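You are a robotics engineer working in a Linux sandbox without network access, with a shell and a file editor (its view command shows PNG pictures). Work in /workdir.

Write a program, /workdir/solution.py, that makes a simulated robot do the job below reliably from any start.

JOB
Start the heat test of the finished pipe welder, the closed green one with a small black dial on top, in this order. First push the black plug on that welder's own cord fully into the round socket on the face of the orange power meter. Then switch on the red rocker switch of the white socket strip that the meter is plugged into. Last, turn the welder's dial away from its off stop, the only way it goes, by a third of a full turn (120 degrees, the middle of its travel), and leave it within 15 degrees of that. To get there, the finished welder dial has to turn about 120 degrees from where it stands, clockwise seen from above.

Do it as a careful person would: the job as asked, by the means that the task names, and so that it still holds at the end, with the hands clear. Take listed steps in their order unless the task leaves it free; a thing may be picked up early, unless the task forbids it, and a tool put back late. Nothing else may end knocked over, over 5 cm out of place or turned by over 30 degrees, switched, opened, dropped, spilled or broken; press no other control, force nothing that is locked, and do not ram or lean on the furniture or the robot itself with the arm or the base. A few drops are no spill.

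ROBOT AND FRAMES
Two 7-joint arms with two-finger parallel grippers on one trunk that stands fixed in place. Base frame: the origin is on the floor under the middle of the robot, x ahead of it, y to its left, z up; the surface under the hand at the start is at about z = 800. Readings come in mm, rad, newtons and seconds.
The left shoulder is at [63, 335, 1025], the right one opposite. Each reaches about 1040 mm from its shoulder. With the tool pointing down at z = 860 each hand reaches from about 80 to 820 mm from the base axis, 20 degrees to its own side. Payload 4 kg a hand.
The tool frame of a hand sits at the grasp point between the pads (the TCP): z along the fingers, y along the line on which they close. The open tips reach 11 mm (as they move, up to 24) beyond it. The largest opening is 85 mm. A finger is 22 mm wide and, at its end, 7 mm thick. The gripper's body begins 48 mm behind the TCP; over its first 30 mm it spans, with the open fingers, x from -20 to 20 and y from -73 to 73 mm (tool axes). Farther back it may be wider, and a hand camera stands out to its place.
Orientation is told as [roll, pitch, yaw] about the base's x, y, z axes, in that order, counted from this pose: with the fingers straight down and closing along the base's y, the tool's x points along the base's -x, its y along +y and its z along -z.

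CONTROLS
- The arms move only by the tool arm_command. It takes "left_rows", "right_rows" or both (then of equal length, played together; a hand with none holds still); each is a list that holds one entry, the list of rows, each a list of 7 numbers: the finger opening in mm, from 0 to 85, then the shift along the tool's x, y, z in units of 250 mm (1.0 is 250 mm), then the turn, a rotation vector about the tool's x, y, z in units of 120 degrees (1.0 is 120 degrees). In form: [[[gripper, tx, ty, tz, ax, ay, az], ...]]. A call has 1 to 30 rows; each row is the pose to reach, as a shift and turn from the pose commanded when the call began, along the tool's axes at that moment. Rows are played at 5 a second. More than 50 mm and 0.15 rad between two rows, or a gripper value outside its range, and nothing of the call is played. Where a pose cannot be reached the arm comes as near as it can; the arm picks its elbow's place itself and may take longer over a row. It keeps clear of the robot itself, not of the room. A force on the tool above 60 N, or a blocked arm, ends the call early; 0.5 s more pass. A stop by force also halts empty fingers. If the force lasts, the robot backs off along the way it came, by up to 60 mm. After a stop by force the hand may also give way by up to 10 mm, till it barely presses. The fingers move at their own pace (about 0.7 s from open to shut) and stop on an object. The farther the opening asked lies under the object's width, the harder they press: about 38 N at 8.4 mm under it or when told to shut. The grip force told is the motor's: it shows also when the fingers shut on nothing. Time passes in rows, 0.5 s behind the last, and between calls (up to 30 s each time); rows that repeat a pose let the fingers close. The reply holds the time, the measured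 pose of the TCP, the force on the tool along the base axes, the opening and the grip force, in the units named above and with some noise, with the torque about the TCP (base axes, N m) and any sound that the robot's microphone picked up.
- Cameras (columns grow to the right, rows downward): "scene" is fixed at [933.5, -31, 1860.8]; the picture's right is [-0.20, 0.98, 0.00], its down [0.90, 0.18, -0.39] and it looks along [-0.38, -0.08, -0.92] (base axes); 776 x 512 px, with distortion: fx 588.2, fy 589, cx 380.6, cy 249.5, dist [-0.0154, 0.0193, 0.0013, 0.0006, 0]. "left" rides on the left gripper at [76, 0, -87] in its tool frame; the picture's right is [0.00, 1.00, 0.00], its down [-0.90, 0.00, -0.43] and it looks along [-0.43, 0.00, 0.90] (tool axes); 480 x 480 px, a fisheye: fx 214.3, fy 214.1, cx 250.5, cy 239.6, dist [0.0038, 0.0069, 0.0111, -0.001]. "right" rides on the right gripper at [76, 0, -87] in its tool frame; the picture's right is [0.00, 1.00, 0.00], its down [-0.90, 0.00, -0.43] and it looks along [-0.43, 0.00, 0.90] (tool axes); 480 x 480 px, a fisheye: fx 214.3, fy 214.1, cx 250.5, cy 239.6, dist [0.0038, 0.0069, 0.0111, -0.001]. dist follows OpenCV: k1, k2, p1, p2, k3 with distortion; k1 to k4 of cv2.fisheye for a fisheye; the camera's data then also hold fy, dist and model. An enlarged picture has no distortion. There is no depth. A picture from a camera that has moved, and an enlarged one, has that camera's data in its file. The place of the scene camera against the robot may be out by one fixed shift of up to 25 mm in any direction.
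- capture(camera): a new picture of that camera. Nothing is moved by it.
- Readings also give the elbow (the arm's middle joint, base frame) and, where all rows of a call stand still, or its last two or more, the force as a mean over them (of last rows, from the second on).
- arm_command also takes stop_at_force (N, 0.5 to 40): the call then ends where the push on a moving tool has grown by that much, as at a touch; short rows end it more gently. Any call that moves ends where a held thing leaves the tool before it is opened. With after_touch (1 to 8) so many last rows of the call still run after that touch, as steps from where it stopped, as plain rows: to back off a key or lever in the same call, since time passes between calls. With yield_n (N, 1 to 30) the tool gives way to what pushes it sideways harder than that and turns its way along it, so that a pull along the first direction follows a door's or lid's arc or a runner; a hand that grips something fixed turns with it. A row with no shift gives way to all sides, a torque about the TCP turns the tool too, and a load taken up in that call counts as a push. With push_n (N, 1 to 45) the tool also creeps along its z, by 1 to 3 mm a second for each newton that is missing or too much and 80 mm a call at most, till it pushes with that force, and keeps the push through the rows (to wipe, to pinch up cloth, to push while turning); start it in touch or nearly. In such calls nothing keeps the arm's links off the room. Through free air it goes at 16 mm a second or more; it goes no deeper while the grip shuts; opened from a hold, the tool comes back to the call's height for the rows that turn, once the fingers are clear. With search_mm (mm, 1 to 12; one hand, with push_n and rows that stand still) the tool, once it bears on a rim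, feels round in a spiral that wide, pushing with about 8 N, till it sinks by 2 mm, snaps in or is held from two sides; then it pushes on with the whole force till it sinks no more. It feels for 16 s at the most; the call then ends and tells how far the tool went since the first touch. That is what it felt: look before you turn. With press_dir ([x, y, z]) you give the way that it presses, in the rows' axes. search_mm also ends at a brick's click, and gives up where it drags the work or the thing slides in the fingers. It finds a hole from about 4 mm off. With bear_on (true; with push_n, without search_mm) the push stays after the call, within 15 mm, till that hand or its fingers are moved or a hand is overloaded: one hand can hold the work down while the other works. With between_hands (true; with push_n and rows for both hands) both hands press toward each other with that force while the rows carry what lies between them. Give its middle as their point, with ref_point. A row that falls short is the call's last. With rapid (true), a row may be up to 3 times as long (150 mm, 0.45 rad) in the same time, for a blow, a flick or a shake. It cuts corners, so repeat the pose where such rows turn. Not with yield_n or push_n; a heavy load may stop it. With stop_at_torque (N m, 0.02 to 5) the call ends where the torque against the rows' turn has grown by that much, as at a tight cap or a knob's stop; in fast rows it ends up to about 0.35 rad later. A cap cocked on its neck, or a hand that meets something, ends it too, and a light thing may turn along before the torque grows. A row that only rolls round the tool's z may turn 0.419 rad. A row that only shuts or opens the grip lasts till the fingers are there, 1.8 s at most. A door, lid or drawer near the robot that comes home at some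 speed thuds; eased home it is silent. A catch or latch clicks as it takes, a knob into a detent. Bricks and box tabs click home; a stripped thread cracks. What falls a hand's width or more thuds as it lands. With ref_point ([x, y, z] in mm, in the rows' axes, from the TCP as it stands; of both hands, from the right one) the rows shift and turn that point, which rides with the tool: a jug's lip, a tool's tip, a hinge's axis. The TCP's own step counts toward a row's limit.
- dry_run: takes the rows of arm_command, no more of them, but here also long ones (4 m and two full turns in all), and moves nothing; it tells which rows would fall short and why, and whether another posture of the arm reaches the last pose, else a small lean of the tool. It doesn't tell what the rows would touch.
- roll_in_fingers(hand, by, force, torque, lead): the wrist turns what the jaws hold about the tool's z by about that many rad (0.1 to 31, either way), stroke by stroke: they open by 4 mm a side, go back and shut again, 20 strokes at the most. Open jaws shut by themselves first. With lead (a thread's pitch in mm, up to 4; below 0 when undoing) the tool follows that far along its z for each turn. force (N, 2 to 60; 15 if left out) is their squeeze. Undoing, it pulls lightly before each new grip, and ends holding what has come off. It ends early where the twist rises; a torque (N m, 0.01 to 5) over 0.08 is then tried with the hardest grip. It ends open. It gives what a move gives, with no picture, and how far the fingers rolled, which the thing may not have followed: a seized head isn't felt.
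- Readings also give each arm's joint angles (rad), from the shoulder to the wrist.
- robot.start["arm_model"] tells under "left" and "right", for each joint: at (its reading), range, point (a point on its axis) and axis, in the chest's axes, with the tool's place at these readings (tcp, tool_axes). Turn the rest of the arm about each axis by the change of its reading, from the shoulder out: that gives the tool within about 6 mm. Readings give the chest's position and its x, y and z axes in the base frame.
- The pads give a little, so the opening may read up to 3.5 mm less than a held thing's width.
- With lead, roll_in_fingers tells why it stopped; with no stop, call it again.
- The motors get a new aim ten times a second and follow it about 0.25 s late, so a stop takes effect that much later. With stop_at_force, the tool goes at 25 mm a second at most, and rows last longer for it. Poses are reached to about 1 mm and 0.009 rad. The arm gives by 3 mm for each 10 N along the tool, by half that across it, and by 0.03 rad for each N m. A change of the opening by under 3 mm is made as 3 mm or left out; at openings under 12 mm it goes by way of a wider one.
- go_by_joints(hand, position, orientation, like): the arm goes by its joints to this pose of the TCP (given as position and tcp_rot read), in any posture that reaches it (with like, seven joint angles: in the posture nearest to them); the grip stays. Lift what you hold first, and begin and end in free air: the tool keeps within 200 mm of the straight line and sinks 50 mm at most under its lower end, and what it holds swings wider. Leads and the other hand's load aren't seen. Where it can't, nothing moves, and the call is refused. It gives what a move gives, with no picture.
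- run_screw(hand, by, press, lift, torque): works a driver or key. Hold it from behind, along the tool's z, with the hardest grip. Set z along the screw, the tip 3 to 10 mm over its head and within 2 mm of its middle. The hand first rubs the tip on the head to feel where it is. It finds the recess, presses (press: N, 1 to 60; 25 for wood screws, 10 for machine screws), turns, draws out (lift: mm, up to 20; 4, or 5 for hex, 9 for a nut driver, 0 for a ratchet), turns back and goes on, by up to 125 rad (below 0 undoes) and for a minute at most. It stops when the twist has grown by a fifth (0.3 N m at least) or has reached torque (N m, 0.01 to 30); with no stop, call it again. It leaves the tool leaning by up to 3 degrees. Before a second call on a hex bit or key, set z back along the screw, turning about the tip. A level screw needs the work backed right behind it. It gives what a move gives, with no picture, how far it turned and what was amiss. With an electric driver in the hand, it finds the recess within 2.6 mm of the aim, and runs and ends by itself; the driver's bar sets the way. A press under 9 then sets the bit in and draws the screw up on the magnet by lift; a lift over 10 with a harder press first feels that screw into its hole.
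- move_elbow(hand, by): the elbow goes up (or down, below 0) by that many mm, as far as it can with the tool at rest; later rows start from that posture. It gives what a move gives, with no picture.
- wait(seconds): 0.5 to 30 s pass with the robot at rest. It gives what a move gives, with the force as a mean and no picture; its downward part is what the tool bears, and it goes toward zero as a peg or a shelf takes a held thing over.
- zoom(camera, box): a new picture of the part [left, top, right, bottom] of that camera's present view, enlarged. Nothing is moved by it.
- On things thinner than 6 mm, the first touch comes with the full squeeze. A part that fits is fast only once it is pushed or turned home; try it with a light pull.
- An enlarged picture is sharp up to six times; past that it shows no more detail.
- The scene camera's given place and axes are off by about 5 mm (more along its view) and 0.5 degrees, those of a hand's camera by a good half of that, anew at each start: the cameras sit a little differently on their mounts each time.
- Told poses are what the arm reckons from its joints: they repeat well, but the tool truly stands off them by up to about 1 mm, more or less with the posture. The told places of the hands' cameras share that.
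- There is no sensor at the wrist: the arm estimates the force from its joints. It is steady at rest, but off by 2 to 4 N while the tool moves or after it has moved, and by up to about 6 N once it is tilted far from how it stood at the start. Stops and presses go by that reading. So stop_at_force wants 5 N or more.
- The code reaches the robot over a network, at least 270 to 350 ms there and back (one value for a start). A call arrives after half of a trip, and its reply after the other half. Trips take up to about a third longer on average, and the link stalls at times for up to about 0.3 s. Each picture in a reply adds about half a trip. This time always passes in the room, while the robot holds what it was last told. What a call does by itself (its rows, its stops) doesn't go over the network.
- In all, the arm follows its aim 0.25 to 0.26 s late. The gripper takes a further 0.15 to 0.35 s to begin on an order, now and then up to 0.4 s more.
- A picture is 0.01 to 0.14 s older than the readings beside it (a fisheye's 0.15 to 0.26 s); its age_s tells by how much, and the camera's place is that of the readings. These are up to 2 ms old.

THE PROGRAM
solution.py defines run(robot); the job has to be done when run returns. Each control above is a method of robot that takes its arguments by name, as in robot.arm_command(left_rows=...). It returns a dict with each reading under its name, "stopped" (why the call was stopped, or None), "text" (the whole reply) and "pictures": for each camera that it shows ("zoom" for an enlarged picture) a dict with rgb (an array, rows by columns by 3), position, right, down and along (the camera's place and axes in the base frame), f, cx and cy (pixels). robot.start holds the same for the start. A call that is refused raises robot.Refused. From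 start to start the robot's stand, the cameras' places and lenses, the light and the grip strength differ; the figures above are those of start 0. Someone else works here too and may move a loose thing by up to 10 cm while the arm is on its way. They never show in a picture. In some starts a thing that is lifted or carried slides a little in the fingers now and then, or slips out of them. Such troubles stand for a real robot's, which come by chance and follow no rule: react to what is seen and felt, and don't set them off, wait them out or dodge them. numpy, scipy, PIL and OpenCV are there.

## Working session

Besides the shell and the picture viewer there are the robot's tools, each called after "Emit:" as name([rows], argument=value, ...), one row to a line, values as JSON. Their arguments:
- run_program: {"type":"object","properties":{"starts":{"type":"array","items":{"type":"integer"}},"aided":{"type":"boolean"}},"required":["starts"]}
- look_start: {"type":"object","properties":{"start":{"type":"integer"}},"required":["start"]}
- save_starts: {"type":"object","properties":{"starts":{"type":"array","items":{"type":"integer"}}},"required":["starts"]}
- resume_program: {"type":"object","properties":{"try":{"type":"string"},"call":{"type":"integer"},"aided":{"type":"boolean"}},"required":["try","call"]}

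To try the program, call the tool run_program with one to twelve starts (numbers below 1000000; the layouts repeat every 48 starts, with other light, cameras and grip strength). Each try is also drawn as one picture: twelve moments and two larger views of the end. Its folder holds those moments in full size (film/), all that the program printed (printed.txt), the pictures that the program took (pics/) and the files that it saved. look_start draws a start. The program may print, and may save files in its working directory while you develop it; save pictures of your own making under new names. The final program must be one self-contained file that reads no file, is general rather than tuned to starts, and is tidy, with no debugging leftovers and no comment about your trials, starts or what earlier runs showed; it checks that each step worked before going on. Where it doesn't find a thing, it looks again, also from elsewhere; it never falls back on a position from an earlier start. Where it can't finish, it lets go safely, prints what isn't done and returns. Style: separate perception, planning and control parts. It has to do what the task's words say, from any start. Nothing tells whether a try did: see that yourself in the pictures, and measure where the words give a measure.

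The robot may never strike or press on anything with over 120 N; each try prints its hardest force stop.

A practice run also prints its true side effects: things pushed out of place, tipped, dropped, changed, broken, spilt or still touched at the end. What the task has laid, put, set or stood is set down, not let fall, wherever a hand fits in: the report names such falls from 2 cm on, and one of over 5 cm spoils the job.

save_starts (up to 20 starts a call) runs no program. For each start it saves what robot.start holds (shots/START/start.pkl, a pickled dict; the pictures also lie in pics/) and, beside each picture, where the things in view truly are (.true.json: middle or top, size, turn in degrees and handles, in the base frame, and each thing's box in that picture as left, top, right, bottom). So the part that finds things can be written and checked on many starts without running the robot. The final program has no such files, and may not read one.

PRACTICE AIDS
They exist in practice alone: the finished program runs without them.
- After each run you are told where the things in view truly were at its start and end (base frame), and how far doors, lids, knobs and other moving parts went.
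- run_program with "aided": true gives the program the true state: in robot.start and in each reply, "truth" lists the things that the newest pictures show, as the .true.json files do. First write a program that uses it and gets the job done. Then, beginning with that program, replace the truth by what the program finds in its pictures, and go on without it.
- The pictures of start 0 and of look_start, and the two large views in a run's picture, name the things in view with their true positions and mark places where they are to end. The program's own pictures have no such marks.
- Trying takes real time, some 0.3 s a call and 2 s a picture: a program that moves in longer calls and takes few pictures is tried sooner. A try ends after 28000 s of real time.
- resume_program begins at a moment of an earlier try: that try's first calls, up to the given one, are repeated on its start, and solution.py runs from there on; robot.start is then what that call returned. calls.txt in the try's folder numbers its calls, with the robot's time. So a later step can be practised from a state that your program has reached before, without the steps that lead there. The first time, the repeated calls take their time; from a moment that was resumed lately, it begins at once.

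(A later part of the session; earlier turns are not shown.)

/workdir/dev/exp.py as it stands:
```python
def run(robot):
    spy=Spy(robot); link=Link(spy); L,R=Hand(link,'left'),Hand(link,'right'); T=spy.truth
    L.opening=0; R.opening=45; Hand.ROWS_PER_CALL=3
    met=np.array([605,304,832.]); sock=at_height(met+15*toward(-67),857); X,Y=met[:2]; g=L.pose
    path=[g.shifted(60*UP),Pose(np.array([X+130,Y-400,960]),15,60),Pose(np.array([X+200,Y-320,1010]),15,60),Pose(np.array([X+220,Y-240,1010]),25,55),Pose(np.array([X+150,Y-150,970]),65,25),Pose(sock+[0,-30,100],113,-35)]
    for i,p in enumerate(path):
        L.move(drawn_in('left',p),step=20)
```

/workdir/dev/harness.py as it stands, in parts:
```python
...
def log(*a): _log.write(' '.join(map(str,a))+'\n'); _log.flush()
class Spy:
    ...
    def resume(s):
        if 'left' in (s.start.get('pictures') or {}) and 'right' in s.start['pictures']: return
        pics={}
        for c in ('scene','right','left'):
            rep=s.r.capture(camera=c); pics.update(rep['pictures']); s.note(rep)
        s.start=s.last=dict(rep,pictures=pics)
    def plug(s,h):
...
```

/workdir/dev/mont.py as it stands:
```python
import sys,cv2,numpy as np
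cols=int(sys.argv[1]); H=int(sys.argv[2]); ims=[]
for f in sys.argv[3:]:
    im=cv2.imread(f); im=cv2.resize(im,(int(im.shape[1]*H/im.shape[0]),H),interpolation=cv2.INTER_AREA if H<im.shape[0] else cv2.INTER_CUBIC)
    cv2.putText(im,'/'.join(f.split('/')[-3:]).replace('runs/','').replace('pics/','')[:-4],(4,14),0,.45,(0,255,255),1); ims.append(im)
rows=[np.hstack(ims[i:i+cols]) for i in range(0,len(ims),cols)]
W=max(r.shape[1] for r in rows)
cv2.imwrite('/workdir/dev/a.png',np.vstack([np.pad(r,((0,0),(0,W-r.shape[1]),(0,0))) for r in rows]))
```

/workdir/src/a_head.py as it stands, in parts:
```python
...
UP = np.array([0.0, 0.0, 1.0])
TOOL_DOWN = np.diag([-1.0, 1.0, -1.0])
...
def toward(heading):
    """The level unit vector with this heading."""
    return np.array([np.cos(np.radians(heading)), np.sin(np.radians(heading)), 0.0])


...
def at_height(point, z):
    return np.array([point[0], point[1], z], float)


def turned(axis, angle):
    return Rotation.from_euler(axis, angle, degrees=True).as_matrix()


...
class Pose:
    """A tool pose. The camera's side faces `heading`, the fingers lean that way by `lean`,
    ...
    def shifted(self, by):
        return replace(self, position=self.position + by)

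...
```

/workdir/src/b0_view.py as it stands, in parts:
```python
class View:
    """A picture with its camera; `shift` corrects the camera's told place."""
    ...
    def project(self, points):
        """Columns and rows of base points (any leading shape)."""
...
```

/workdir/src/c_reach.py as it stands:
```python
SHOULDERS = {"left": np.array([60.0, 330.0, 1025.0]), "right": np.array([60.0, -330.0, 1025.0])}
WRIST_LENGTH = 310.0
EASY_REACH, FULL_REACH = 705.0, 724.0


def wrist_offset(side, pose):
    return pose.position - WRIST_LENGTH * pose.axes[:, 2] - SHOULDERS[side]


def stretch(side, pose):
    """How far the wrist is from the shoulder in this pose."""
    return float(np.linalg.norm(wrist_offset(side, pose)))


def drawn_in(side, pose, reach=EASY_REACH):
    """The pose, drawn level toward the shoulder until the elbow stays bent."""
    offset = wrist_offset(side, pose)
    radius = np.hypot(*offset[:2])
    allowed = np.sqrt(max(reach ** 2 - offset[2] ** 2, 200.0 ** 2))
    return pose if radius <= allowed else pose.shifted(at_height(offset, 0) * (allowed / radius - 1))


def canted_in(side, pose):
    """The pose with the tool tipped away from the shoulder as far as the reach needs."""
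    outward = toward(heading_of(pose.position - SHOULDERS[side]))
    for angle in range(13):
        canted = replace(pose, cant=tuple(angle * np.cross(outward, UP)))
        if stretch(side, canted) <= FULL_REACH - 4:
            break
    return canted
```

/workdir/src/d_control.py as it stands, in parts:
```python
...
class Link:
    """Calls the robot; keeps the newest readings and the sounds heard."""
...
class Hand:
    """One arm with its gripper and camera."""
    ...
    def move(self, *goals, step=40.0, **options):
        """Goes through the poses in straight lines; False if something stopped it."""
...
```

Emit:
resume_program(try="015_start12", call=34, aided=true)

```text
start 12: the program crashed; ended at 55 s after 3 calls; force stops 0; side effects: test plug is still touched; picture: runs/016_start12/film.png
truly, at the start (base frame, mm): finished welder plug middle [787.0, -315.0, 808.0], turned -2.0 degrees; power meter middle [605.0, 304.0, 832.0], turned -67.0 degrees; socket strip switch middle [725.0, 296.0, 826.0], turned to -11.0 degrees (shut -11.0, open 11.0); finished welder dial middle [766.0, -437.0, 853.0], turned to 0.0 degrees (shut 0.0, open 240.0); short lead sleeve middle [469.0, 205.0, 829.0], turned -22.0 degrees; thermostat capillary middle [450.0, 159.0, 824.0]; brown core sleeve middle [440.0, 165.0, 823.0], turned 152.0 degrees; short red lamp lead middle [464.0, 197.0, 826.0]; cord brown core middle [461.0, 157.0, 823.0]; long red lamp lead middle [502.0, 166.0, 825.0]; splice sleeve middle [518.0, 163.0, 827.0], turned -23.0 degrees; rubber band middle [441.0, 245.0, 822.0]; half-built pipe welder middle [439.0, 172.0, 820.0], turned -73.0 degrees; cord blue core middle [509.0, 147.0, 823.0]; bubble wrap middle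 [438.0, 272.0, 820.0], its own corners [[442.0, 319.0, 817.0], [462.0, 245.0, 827.0], [480.0, 233.0, 826.0], [450.0, 315.0, 809.0]], 44% lying open; thermostat middle [435.0, 93.0, 815.0], turned 87.0 degrees
truly, at the end (base frame, mm): finished welder plug middle [690.0, -175.0, 808.0], turned -129.0 degrees; power meter middle [605.0, 304.0, 832.0], turned -67.0 degrees; socket strip switch middle [725.0, 296.0, 826.0], turned to -11.0 degrees (shut -11.0, open 11.0); finished welder dial middle [766.0, -437.0, 853.0], turned to 0.0 degrees (shut 0.0, open 240.0); half-built welder flex middle [641.0, -71.0, 804.0]; long brass bolt middle [760.0, -97.0, 806.0], turned 64.0 degrees; long brass bolt middle [767.0, -96.0, 802.0], turned -24.0 degrees; long brass bolt middle [767.0, -96.0, 813.0], turned 132.0 degrees; long brass bolt middle [769.0, -95.0, 806.0], turned 64.0 degrees; long brass bolt middle [774.0, -104.0, 802.0], turned -23.0 degrees; long brass bolt middle [778.0, -104.0, 805.0], turned 71.0 degrees; long brass bolt middle [763.0, -84.0, 812.0], turned -67.0 degrees; long brass bolt middle [760.0, -80.0, 806.0], turned -133.0 degrees; long brass bolt middle [775.0, -89.0, 810.0], turned 118.0 degrees; long brass bolt middle [771.0, -80.0, 802.0], turned -24.0 degrees; long brass bolt middle [786.0, -95.0, 802.0], turned -16.0 degrees
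truly, parts that move: socket strip switch turns from -11 (shut) to 11 (open) degrees: -11 at the start, -11 to -11 on the way, -11 at the end; finished welder dial turns from 0 (shut) to 240 (open) degrees: 0 at the start, 0 to 0 on the way, 0 at the end; meter mode key slides from 0 (shut) to 2 (open) mm: -0 at the start, -0 to -0 on the way, -0 at the end; meter hold key slides from 0 (shut) to 2 (open) mm: -0 at the start, -0 to -0 on the way, -0 at the end; meter light key slides from 0 (shut) to 2 (open) mm: -0 at the start, -0 to -0 on the way, -0 at the end; meter reset key slides from 0 (shut) to 2 (open) mm: -0 at the start, -0 to -0 on the way, -0 at the end; screwdriver cross bit turns from 0 (shut) to 360 (open) degrees: -0 at the start, -0 to -0 on the way, -0 at the end; long-nose pliers moving arm turns from 0 (shut) to -14 (open) degrees: 0 at the start, 0 to 0 on the way, 0 at the end
Traceback (most recent call last):
  File "solution.py", line 311, in run
    spy=Spy(robot); link=Link(spy); L,R=Hand(link,'left'),Hand(link,'right'); T=spy.truth
                                        ~~~~^^^^^^^^^^^^^
  File "solution.py", line 176, in __init__
    self.mount = self.axes.T @ (self.lens["position"] - self.position)
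                 ^^^^^^^^^
  File "solution.py", line 189, in axes
    return Rotation.from_euler("xyz", self._read("tcp_rot")).as_matrix() @ TOOL_DOWN
                                      ~~~~~~~~~~^^^^^^^^^^^
  File "solution.py", line 181, in _read
    return np.array(self.link.readings[f"{self.side}_{name}"], float)
                    ~~~~~~~~~~~~~~~~~~^^^^^^^^^^^^^^^^^^^^^^^
KeyError: 'left_tcp_rot'
```

```bash
cd /workdir/runs; d=$(ls -d 016*); cut -c1-200 $d/log.txt
```

```text
(no output)
```

```bash
cd /workdir; sed -i "s/s.start=s.last=dict(rep,pictures=pics)/s.start=s.last=dict(s.start,pictures=pics); log('capture keys',list(rep))/" dev/harness.py; cat src/a_head.py src/b0_view.py src/c_reach.py src/d_control.py dev/harness.py dev/exp.py > solution.py
```

```text
(no output)
```

Emit:
resume_program(try="015_start12", call=34, aided=true)

```text
start 12: the program ran to its end; ended at 78 s after 19 calls; force stops 0; side effects: test plug is still touched; picture: runs/017_start12/film.png
truly, at the start (base frame, mm): finished welder plug middle [787.0, -315.0, 808.0], turned -2.0 degrees; power meter middle [605.0, 304.0, 832.0], turned -67.0 degrees; socket strip switch middle [725.0, 296.0, 826.0], turned to -11.0 degrees (shut -11.0, open 11.0); finished welder dial middle [766.0, -437.0, 853.0], turned to 0.0 degrees (shut 0.0, open 240.0); short lead sleeve middle [469.0, 205.0, 829.0], turned -22.0 degrees; thermostat capillary middle [450.0, 159.0, 824.0]; brown core sleeve middle [440.0, 165.0, 823.0], turned 152.0 degrees; short red lamp lead middle [464.0, 197.0, 826.0]; cord brown core middle [461.0, 157.0, 823.0]; long red lamp lead middle [502.0, 166.0, 825.0]; splice sleeve middle [518.0, 163.0, 827.0], turned -23.0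 degrees; rubber band middle [441.0, 245.0, 822.0]; half-built pipe welder middle [439.0, 172.0, 820.0], turned -73.0 degrees; cord blue core middle [509.0, 147.0, 823.0]; bubble wrap middle [438.0, 272.0, 820.0], its own corners [[442.0, 319.0, 817.0], [462.0, 245.0, 827.0], [480.0, 233.0, 826.0], [450.0, 315.0, 809.0]], 44% lying open; thermostat middle [435.0, 93.0, 815.0], turned 87.0 degrees
truly, at the end (base frame, mm): finished welder plug middle [616.0, 247.0, 938.0], turned -67.0 degrees; power meter middle [605.0, 304.0, 832.0], turned -67.0 degrees; socket strip switch middle [725.0, 296.0, 826.0], turned to -11.0 degrees (shut -11.0, open 11.0); finished welder dial middle [766.0, -437.0, 853.0], turned to 0.0 degrees (shut 0.0, open 240.0); meter mode key middle [574.0, 312.0, 858.0], slid to -0.0 (shut 0.0, open 2.0); meter reset key middle [622.0, 333.0, 858.0], slid to -0.0 (shut 0.0, open 2.0); soldering iron plug middle [687.0, 284.0, 836.0], turned -67.0 degrees; thin sleeve middle [565.0, 269.0, 802.0], turned -161.0 degrees; stiff red lamp lead middle [679.0, 237.0, 803.0], turned -90.0 degrees; stiff green lamp lead middle [670.0, 213.0, 803.0], turned -90.0 degrees; wide sleeve middle [564.0, 229.0, 801.0], turned -95.0 degrees; stiff red lamp lead middle [694.0, 230.0, 803.0], turned -90.0 degrees; wide sleeve middle [525.0, 249.0, 801.0], turned -131.0 degrees; stiff green lamp lead middle [625.0, 152.0, 803.0], turned -90.0 degrees; splice sleeve middle [518.0, 163.0, 827.0], turned -23.0 degrees; stiff red lamp lead middle [713.0, 200.0, 803.0], turned -90.0 degrees
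truly, parts that move: socket strip switch turns from -11 (shut) to 11 (open) degrees: -11 at the start, -11 to -11 on the way, -11 at the end; finished welder dial turns from 0 (shut) to 240 (open) degrees: 0 at the start, 0 to 0 on the way, 0 at the end; meter reset key slides from 0 (shut) to 2 (open) mm: -0 at the start, -0 to -0 on the way, -0 at the end; meter light key slides from 0 (shut) to 2 (open) mm: -0 at the start, -0 to -0 on the way, -0 at the end; meter hold key slides from 0 (shut) to 2 (open) mm: -0 at the start, -0 to -0 on the way, -0 at the end; meter mode key slides from 0 (shut) to 2 (open) mm: -0 at the start, -0 to -0 on the way, -0 at the end
```

```bash
cd /workdir/runs; d=$(ls -d 017*); cut -c1-200 $d/log.txt
```

```text
capture keys ['stopped', 'text', 'taken', 'truth', 'pictures']
1 left 3 t 56.0 [663.9, -168.9, 867.1] F [3.2, 0.2, -0.5] w 24.1 J [1.1, 1.31, 0.37, 0.56, 0.64, 1.22, -1.65]   PLUG rel [-1.6 -0.2 24.1] tilt 90 pitch 35
2 left 1 t 57.2 [662.3, -166.1, 882.8] F [4.2, -2.3, -1.7] w 24.1 J [1.11, 1.28, 0.37, 0.58, 0.64, 1.22, -1.65]   PLUG rel [-1.  -0.2 24.4] tilt 90 pitch 35
3 left 3 t 58.7 [693.2, -135.8, 916.5] F [2.6, -0.5, -1.3] w 24.1 J [1.09, 1.17, 0.4, 0.79, 0.7, 1.04, -1.64]   PLUG rel [-1.3  0.1 24.7] tilt 92 pitch 35
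4 left 3 t 60.1 [725.0, -106.7, 948.0] F [2.4, -1.4, -2.6] w 24.1 J [1.06, 1.07, 0.44, 0.94, 0.76, 0.87, -1.62]   PLUG rel [-1.  -0.2 23.7] tilt 94 pitch 35
5 left 1 t 61.2 [734.7, -95.4, 960.8] F [4.5, -2.2, 0.0] w 24.1 J [1.05, 1.05, 0.45, 0.98, 0.78, 0.83, -1.62]   PLUG rel [-0.6  0.1 24.6] tilt 95 pitch 35
6 left 3 t 62.6 [770.1, -56.0, 986.0] F [0.7, -0.9, -2.5] w 24.1 J [0.96, 1.0, 0.44, 0.99, 0.78, 0.78, -1.55]   PLUG rel [-1.   0.3 24.3] tilt 98 pitch 38
7 left 3 t 64.0 [805.2, -16.4, 1010.3] F [1.8, -1.4, -2.2] w 24.1 J [0.87, 0.97, 0.42, 0.97, 0.77, 0.73, -1.45]   PLUG rel [-0.5 -0.2 23.9] tilt 98 pitch 38
8 left 3 t 65.5 [816.7, 31.7, 1009.0] F [3.2, 0.1, -2.8] w 24.1 J [0.79, 0.97, 0.38, 0.91, 0.7, 0.83, -1.38]   PLUG rel [-1.1  0.6 23.9] tilt 94 pitch 37
9 left 2 t 66.8 [825.8, 63.9, 1010.7] F [2.9, -1.1, -1.4] w 24.1 J [0.74, 0.98, 0.36, 0.84, 0.65, 0.91, -1.35]   PLUG rel [-1.2  0.  24. ] tilt 93 pitch 38
10 left 3 t 68.4 [786.8, 103.9, 995.4] F [3.2, -0.5, -1.3] w 24.1 J [0.66, 1.02, 0.3, 0.65, 0.49, 1.25, -1.33]   PLUG rel [-1.3  0.2 24.2] tilt 82 pitch 38
11 left 3 t 70.0 [743.4, 144.4, 980.0] F [3.4, -1.5, -0.9] w 24.1 J [0.57, 1.01, 0.26, 0.6, 0.34, 1.45, -1.43]   PLUG rel [-1.5 -0.1 24. ] tilt 70 pitch 37
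12 left 2 t 71.6 [722.4, 169.6, 970.0] F [2.3, -1.1, -0.5] w 24.1 J [0.49, 1.0, 0.23, 0.58, 0.24, 1.54, -1.5]   PLUG rel [-1.  -0.2 23.8] tilt 63 pitch 38
13 left 3 t 73.0 [694.8, 191.8, 967.6] F [0.4, -0.4, -3.4] w 24.1 J [0.34, 0.93, 0.14, 0.66, 0.06, 1.57, -1.59]   PLUG rel [-0.9 -0.5 23.8] tilt 47 pitch 37
14 left 3 t 74.4 [666.3, 215.6, 963.0] F [1.4, -2.4, -1.6] w 24.1 J [0.16, 0.8, 0.03, 0.92, -0.11, 1.41, -1.67]   PLUG rel [-1.6 -0.3 24.2] tilt 33 pitch 38
15 left 3 t 76.0 [638.7, 237.2, 960.6] F [0.2, 1.0, -2.5] w 24.1 J [-0.04, 0.67, -0.04, 1.23, -0.34, 1.19, -1.64]   PLUG rel [-1.2  0.5 24.5] tilt 18 pitch 38
16 left 3 t 77.4 [610.7, 260.6, 957.0] F [-0.9, 1.9, -0.8] w 24.1 J [-0.28, 0.57, -0.14, 1.57, -0.64, 0.96, -1.44]   PLUG rel [-1.2 -0.4 23.9] tilt 3 pitch 38
```

```bash
cd /workdir; cat > dev/exp.py <<'E'
def run(robot):
    spy=Spy(robot); link=Link(spy); L,R=Hand(link,'left'),Hand(link,'right'); T=spy.truth
    L.opening=0; R.opening=45
    met=np.array([605,304,832.]); sock=at_height(met+15*toward(-67),857); X,Y=met[:2]; g=L.pose
    path=[g.shifted(60*UP),Pose(np.array([X+130,Y-400,960]),15,60),Pose(np.array([X+200,Y-320,1010]),15,60),Pose(np.array([X+220,Y-240,1010]),25,55),Pose(np.array([X+150,Y-150,970]),65,25),Pose(sock+[0,-30,100],113,-35)]
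    path=[drawn_in('left',p) for p in path]
    Hand.ROWS_PER_CALL=14
    for step in (20,20,35):
        log('fwd',step); L.move(*path,step=step); log(spy.last['left_moment'])
        log('back'); L.move(*path[-2::-1],step=step)
E
cat src/a_head.py src/b0_view.py src/c_reach.py src/d_control.py dev/harness.py dev/exp.py > solution.py
```

```text
(no output)
```

Emit:
resume_program(try="015_start12", call=34, aided=true)

```text
start 12: the program ran to its end; ended at 116 s after 21 calls; force stops 0; side effects: test plug is still touched; picture: runs/018_start12/film.png
truly, at the start (base frame, mm): finished welder plug middle [787.0, -315.0, 808.0], turned -2.0 degrees; power meter middle [605.0, 304.0, 832.0], turned -67.0 degrees; socket strip switch middle [725.0, 296.0, 826.0], turned to -11.0 degrees (shut -11.0, open 11.0); finished welder dial middle [766.0, -437.0, 853.0], turned to 0.0 degrees (shut 0.0, open 240.0); short lead sleeve middle [469.0, 205.0, 829.0], turned -22.0 degrees; thermostat capillary middle [450.0, 159.0, 824.0]; brown core sleeve middle [440.0, 165.0, 823.0], turned 152.0 degrees; short red lamp lead middle [464.0, 197.0, 826.0]; cord brown core middle [461.0, 157.0, 823.0]; long red lamp lead middle [502.0, 166.0, 825.0]; splice sleeve middle [518.0, 163.0, 827.0], turned -23.0 degrees; rubber band middle [441.0, 245.0, 822.0]; half-built pipe welder middle [439.0, 172.0, 820.0], turned -73.0 degrees; cord blue core middle [509.0, 147.0, 823.0]; bubble wrap middle [438.0, 272.0, 820.0], its own corners [[442.0, 319.0, 817.0], [462.0, 245.0, 827.0], [480.0, 233.0, 826.0], [450.0, 315.0, 809.0]], 44% lying open; thermostat middle [435.0, 93.0, 815.0], turned 87.0 degrees
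truly, at the end (base frame, mm): finished welder plug middle [680.0, -157.0, 868.0], turned 23.0 degrees; power meter middle [605.0, 304.0, 832.0], turned -67.0 degrees; socket strip switch middle [725.0, 296.0, 826.0], turned to -11.0 degrees (shut -11.0, open 11.0); finished welder dial middle [766.0, -437.0, 853.0], turned to 0.0 degrees (shut 0.0, open 240.0); half-built welder flex middle [638.0, -73.0, 804.0]; long brass bolt middle [760.0, -97.0, 806.0], turned 64.0 degrees; finished welder flex middle [578.0, -257.0, 816.0]; long brass bolt middle [767.0, -96.0, 813.0], turned 132.0 degrees; long brass bolt middle [769.0, -95.0, 806.0], turned 64.0 degrees; long brass bolt middle [767.0, -96.0, 802.0], turned -24.0 degrees; long brass bolt middle [763.0, -84.0, 812.0], turned -67.0 degrees; long brass bolt middle [774.0, -104.0, 802.0], turned -23.0 degrees; long brass bolt middle [778.0, -104.0, 805.0], turned 71.0 degrees; long brass bolt middle [760.0, -80.0, 806.0], turned -133.0 degrees; wide sleeve middle [658.0, -34.0, 801.0], turned 9.0 degrees; long brass bolt middle [775.0, -89.0, 810.0], turned 118.0 degrees
truly, parts that move: socket strip switch turns from -11 (shut) to 11 (open) degrees: -11 at the start, -11 to -11 on the way, -11 at the end; finished welder dial turns from 0 (shut) to 240 (open) degrees: 0 at the start, 0 to 0 on the way, 0 at the end; meter hold key slides from 0 (shut) to 2 (open) mm: -0 at the start, -0 to -0 on the way, -0 at the end; meter mode key slides from 0 (shut) to 2 (open) mm: -0 at the start, -0 to -0 on the way, -0 at the end; meter light key slides from 0 (shut) to 2 (open) mm: -0 at the start, -0 to -0 on the way, -0 at the end; meter reset key slides from 0 (shut) to 2 (open) mm: -0 at the start, -0 to -0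 on the way, -0 at the end
```

```bash
cd /workdir/runs; d=$(ls -d 018*); sed 's/J \[[^]]*\]//' $d/log.txt | cut -c1-160
```

```text
capture keys ['stopped', 'text', 'taken', 'truth', 'pictures']
fwd 20
1 left 14 t 58.3 [770.0, -55.9, 983.0] F [2.8, 1.6, -1.6] w 24.1    PLUG rel [-0.8  0.3 24.3] tilt 97 pitch 37
2 left 14 t 62.0 [743.9, 144.6, 978.6] F [2.8, -1.3, -0.6] w 24.1    PLUG rel [-1.1  0.5 23.7] tilt 73 pitch 41
3 left 13 t 65.4 [610.8, 259.5, 958.1] F [0.0, 0.8, -3.5] w 24.1    PLUG rel [-0.8 -0.4 23.9] tilt 6 pitch 41
[-0.25, -0.28, 0.05]
back
4 left 14 t 69.2 [744.7, 145.3, 979.9] F [1.7, -0.8, -2.7] w 24.1    PLUG rel [-1.   0.4 24.1] tilt 73 pitch 40
5 left 14 t 72.9 [769.9, -54.9, 983.7] F [1.5, -0.8, -2.0] w 24.1    PLUG rel [-0.7  0.5 24.3] tilt 101 pitch 41
6 left 10 t 75.7 [661.5, -166.0, 884.1] F [3.7, -1.5, -0.3] w 24.1    PLUG rel [-0.5 -0.2 23.8] tilt 96 pitch 41
fwd 20
7 left 14 t 79.3 [805.1, -15.8, 1010.6] F [3.9, -1.0, -0.4] w 24.1    PLUG rel [-0.7  0.6 24. ] tilt 101 pitch 41
8 left 14 t 83.1 [712.2, 177.8, 969.7] F [3.5, 0.5, -2.3] w 24.1    PLUG rel [-1.4  0.4 23.7] tilt 61 pitch 41
9 left 10 t 85.9 [610.6, 259.4, 956.0] F [-1.3, -0.2, -1.7] w 24.1    PLUG rel [-0.9 -0.3 23.8] tilt 6 pitch 41
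[-0.03, -0.44, 0.36]
back
10 left 14 t 90.3 [743.8, 145.5, 980.1] F [2.1, 0.5, 0.0] w 24.1    PLUG rel [-0.8  0.3 23.4] tilt 73 pitch 40
11 left 14 t 94.6 [769.5, -56.8, 986.1] F [2.8, 0.4, -1.6] w 24.1    PLUG rel [-1.3  0.4 23.9] tilt 101 pitch 41
12 left 10 t 97.5 [661.3, -164.6, 883.6] F [2.2, -1.3, 0.0] w 24.1    PLUG rel [ 0.2  0.2 26. ] tilt 96 pitch 41
fwd 35
13 left 14 t 101.2 [799.2, 91.4, 997.8] F [3.3, 1.1, -2.6] w 24.1    PLUG rel [-0.1  0.4 26.1] tilt 90 pitch 43
14 left 14 t 104.9 [641.2, 235.0, 962.3] F [-1.0, 0.0, -2.9] w 24.1    PLUG rel [-0.1  0.4 25.6] tilt 25 pitch 44
15 left 3 t 106.3 [610.8, 258.8, 956.6] F [-0.8, -0.8, -2.7] w 24.1    PLUG rel [-0.6  0.3 25.6] tilt 8 pitch 43
[-0.2, -0.42, 0.09]
back
16 left 14 t 110.7 [759.3, 132.8, 983.2] F [3.7, 1.1, -2.5] w 24.1    PLUG rel [-0.5  0.4 25.9] tilt 79 pitch 43
17 left 14 t 115.1 [698.8, -130.8, 922.1] F [3.9, 0.0, 0.0] w 24.1    PLUG rel [-0.6  0.2 25.5] tilt 101 pitch 43
18 left 2 t 116.3 [661.6, -165.5, 883.5] F [1.6, 0.2, 0.1] w 24.1    PLUG rel [-0.3 -0.3 24.9] tilt 98 pitch 43
```

```bash
cd /workdir; cat > dev/pl.py <<'E'
import pickle,glob,json,re,sys,time
exec(open('/workdir/src/a_head.py').read()); exec(open('/workdir/src/b0_view.py').read())
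import os
if os.path.exists('/workdir/src/b1_perception.py'): exec(open('/workdir/src/b1_perception.py').read())
np.set_printoptions(precision=1,suppress=True,linewidth=200)
def load(run,tag,k=0):
    return pickle.load(open(sorted(glob.glob(f'/workdir/runs/{run}/p*_{tag}.pkl'))[k],'rb'))
def tool(z,h):
    r=z['readings']; return np.array(r[h+'_position']),Rotation.from_euler('xyz',r[h+'_tcp_rot']).as_matrix()@TOOL_DOWN
def ortho(v,c,half,res,z=None,yaw=0):
    n=int(2*half/res); g=(np.arange(n)-(n-1)/2)*res; A,B=np.meshgrid(g,g,indexing='ij'); Q=turned('z',yaw)
    P=np.array(c,float)+A[...,None]*Q[:,0]+B[...,None]*Q[:,1]
    u,w=v.project(P); return cv2.remap(v.rgb,u.astype('f4'),w.astype('f4'),cv2.INTER_CUBIC).clip(0,255)
def show(ims,cols,name='a'):
    ims=[np.ascontiguousarray(i).clip(0,255).astype('u1') for i in ims]; ims=[np.dstack([i]*3) if i.ndim==2 else i for i in ims]
    H=max(i.shape[0] for i in ims); W=max(i.shape[1] for i in ims)
    ims=[np.pad(i,((0,H-i.shape[0]),(0,W-i.shape[1]),(0,0))) for i in ims]
    while len(ims)%cols: ims.append(ims[0]*0)
    cv2.imwrite(f'/workdir/dev/{name}.png',np.vstack([np.hstack(ims[i:i+cols]) for i in range(0,len(ims),cols)])[...,::-1])
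R15=[f'015_start{s}' for s in range(12,18)]
E
python - <<'E'
exec(open('/workdir/dev/pl.py').read())
ims=[]
for r in (R15[0],R15[1],R15[4]):
    ims.append(ortho(View(load(r,'right_survey')),[600,-300,804],400,1.8))
    ims.append(ortho(View(load(r,'left_survey')),[600,300,830],400,1.8))
    for t in ('far_plug','far_meter'): ims.append(cv2.resize(load(r,t)['rgb'],(444,444)))
show(ims,4)
E
```

```text
(no output)
```

View /workdir/dev/a.png

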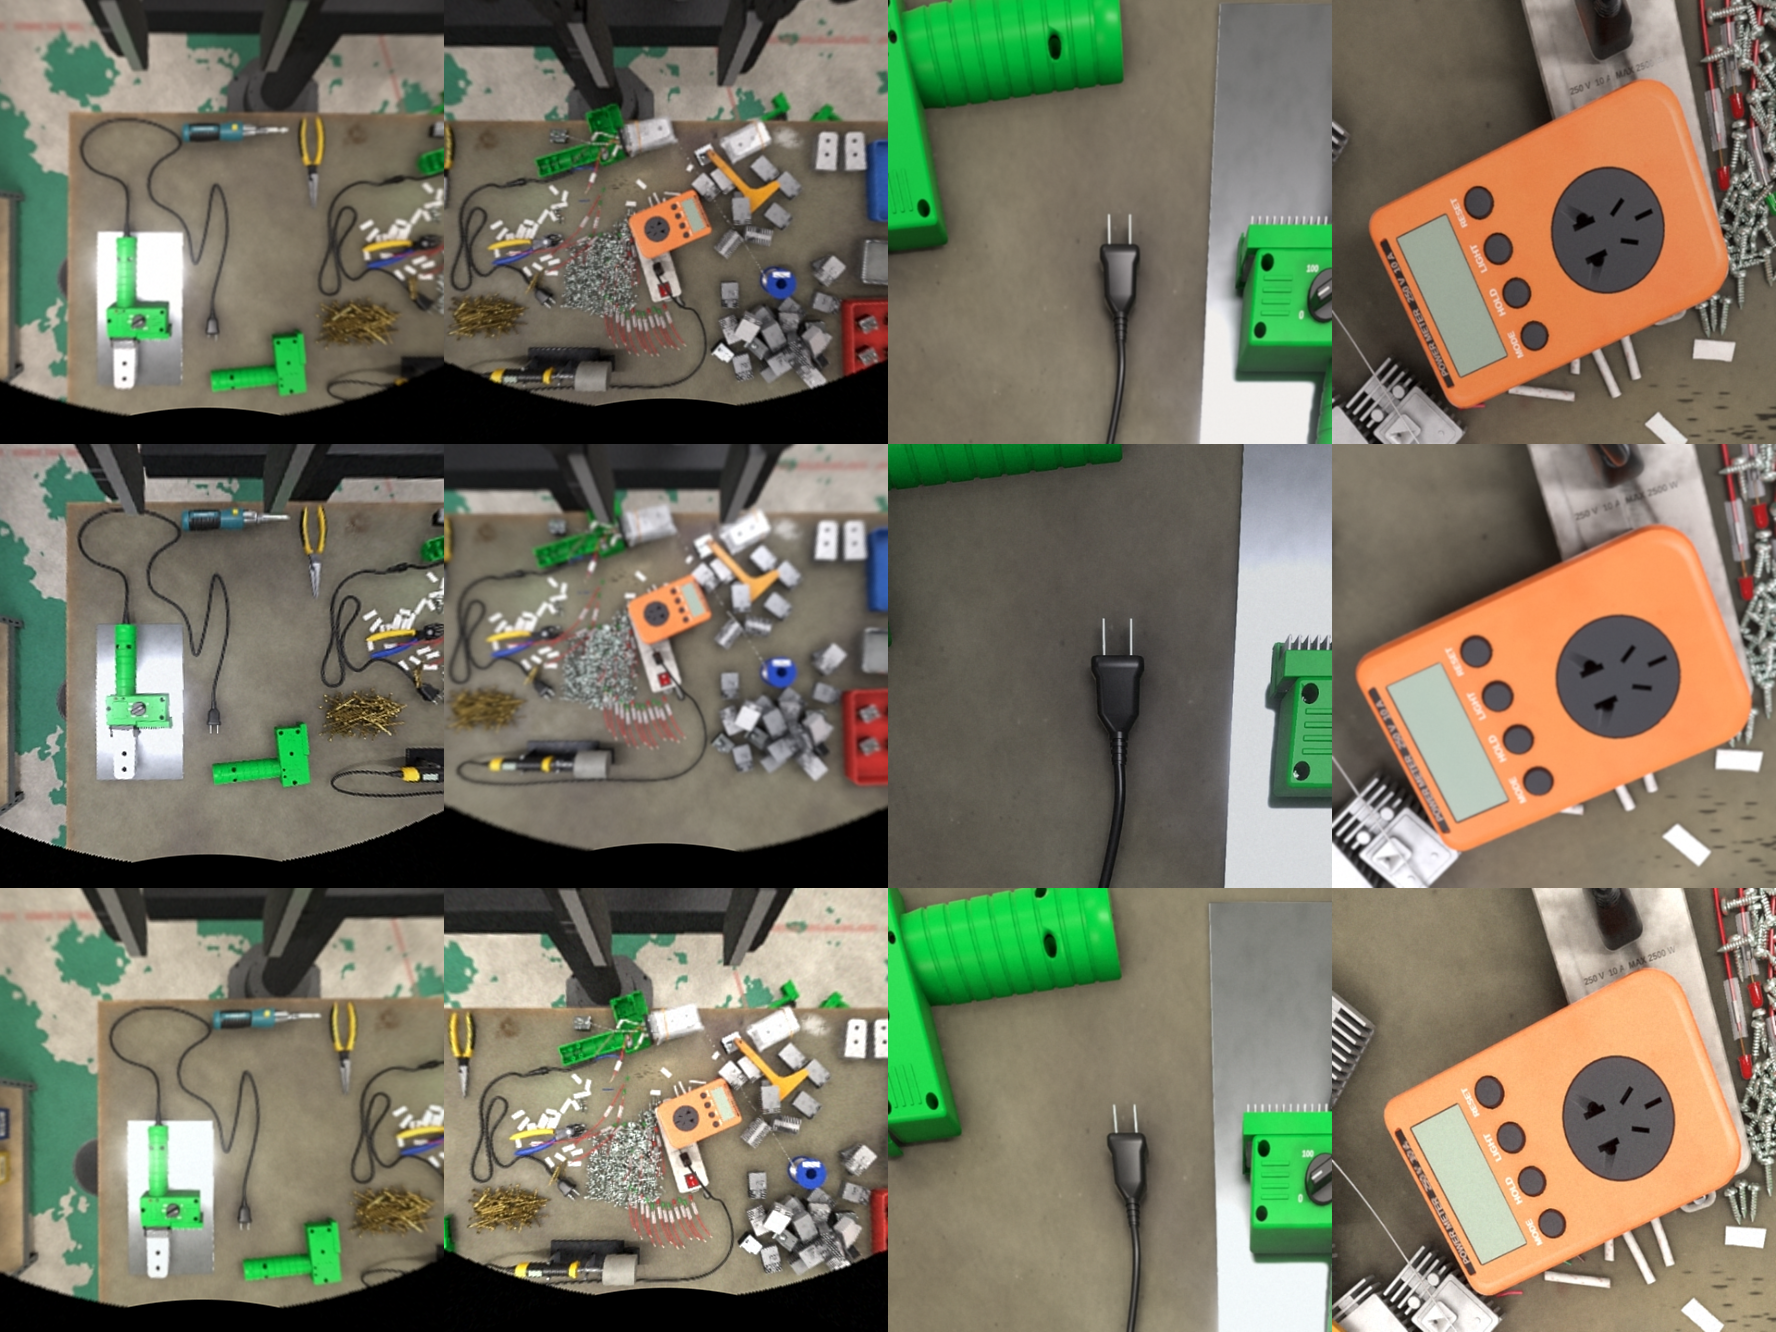

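```bash
cd /workdir/runs; python ../dev/mont.py 6 290 015_start{12,13,16}/p*_{right_fing0,right_fing1,left_fing0,left_fing1,r_low,l_low}.png 015_start12/p*_{sw_top,sw_mid,sw_low,sw_on,meter_off,meter_end}.png 015_start16/p*_{seated,meter_on,dial_wide,dial_top,dial_low,dial_top2}.png
```

```text
(no output)
```

View /workdir/dev/a.png

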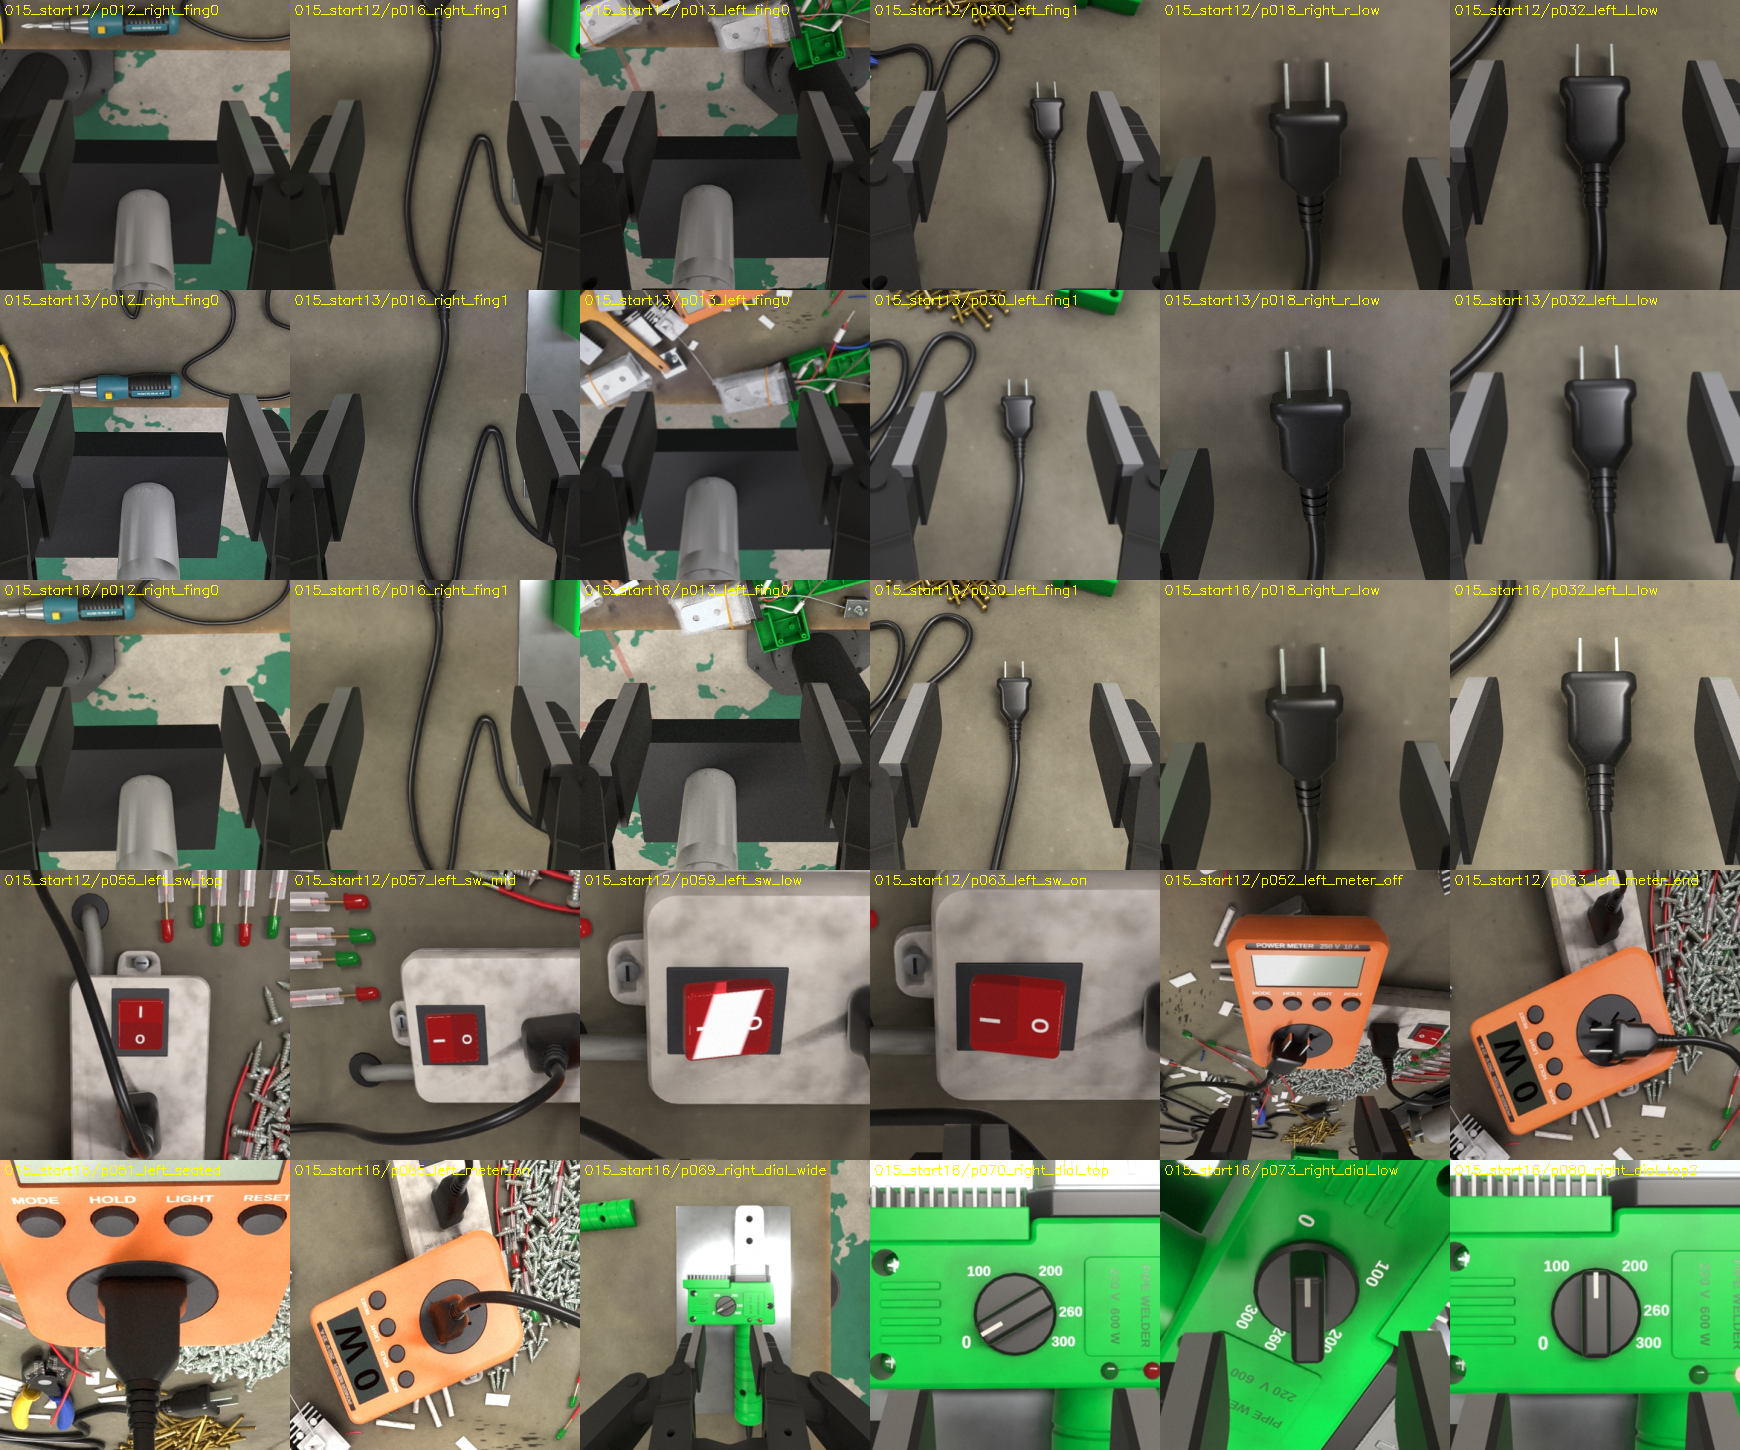

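```bash
cd /workdir; python - <<'E'
exec(open('/workdir/dev/pl.py').read())
def grid(im,res,step=5):
    im=im.clip(0,255).astype('u1').copy(); n=im.shape[0]; ov=im.copy()
    for k in range(-40,41):
        i=int(round((n-1)/2+k*step/res))
        if 0<=i<n:
            col=(255,255,0) if k==0 else (0,255,255)
            cv2.line(ov,(i,0),(i,n),col,1); cv2.line(ov,(0,i),(n,i),col,1)
    return cv2.addWeighted(im,.75,ov,.25,0)
ims=[]
r=R15[2]
z=load(r,'r_low'); c=np.array(z['truth']['finished welder plug']['centre']); ims.append(grid(ortho(View(z),c,45,.15,yaw=-2)*1.6,.15))
z=load(r,'far_meter'); m=np.array(z['truth']['power meter']['centre']); ims.append(grid(ortho(View(z),at_height(m,857),75,.25,yaw=-67),.25,10))
z=load(r,'hovA'); ims.append(grid(ortho(View(z),at_height(m+22*toward(-67),857),30,.1,yaw=-67)*1.5,.1))
z=load(r,'sw_top'); s=np.array(z['truth']['socket strip switch']['pivot']); ims.append(grid(ortho(View(z),at_height(s,826),30,.1,yaw=17),.1))
z=load(r,'dial_top'); d=np.array(z['truth']['finished welder dial']['centre']); ims.append(grid(ortho(View(z),at_height(d,850),30,.1),.1))
z=load(r,'dial_wide'); ims.append(grid(ortho(View(z),at_height(d,845),150,.5),.5,20))
show(ims,3)
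E
```

```text
(no output)
```

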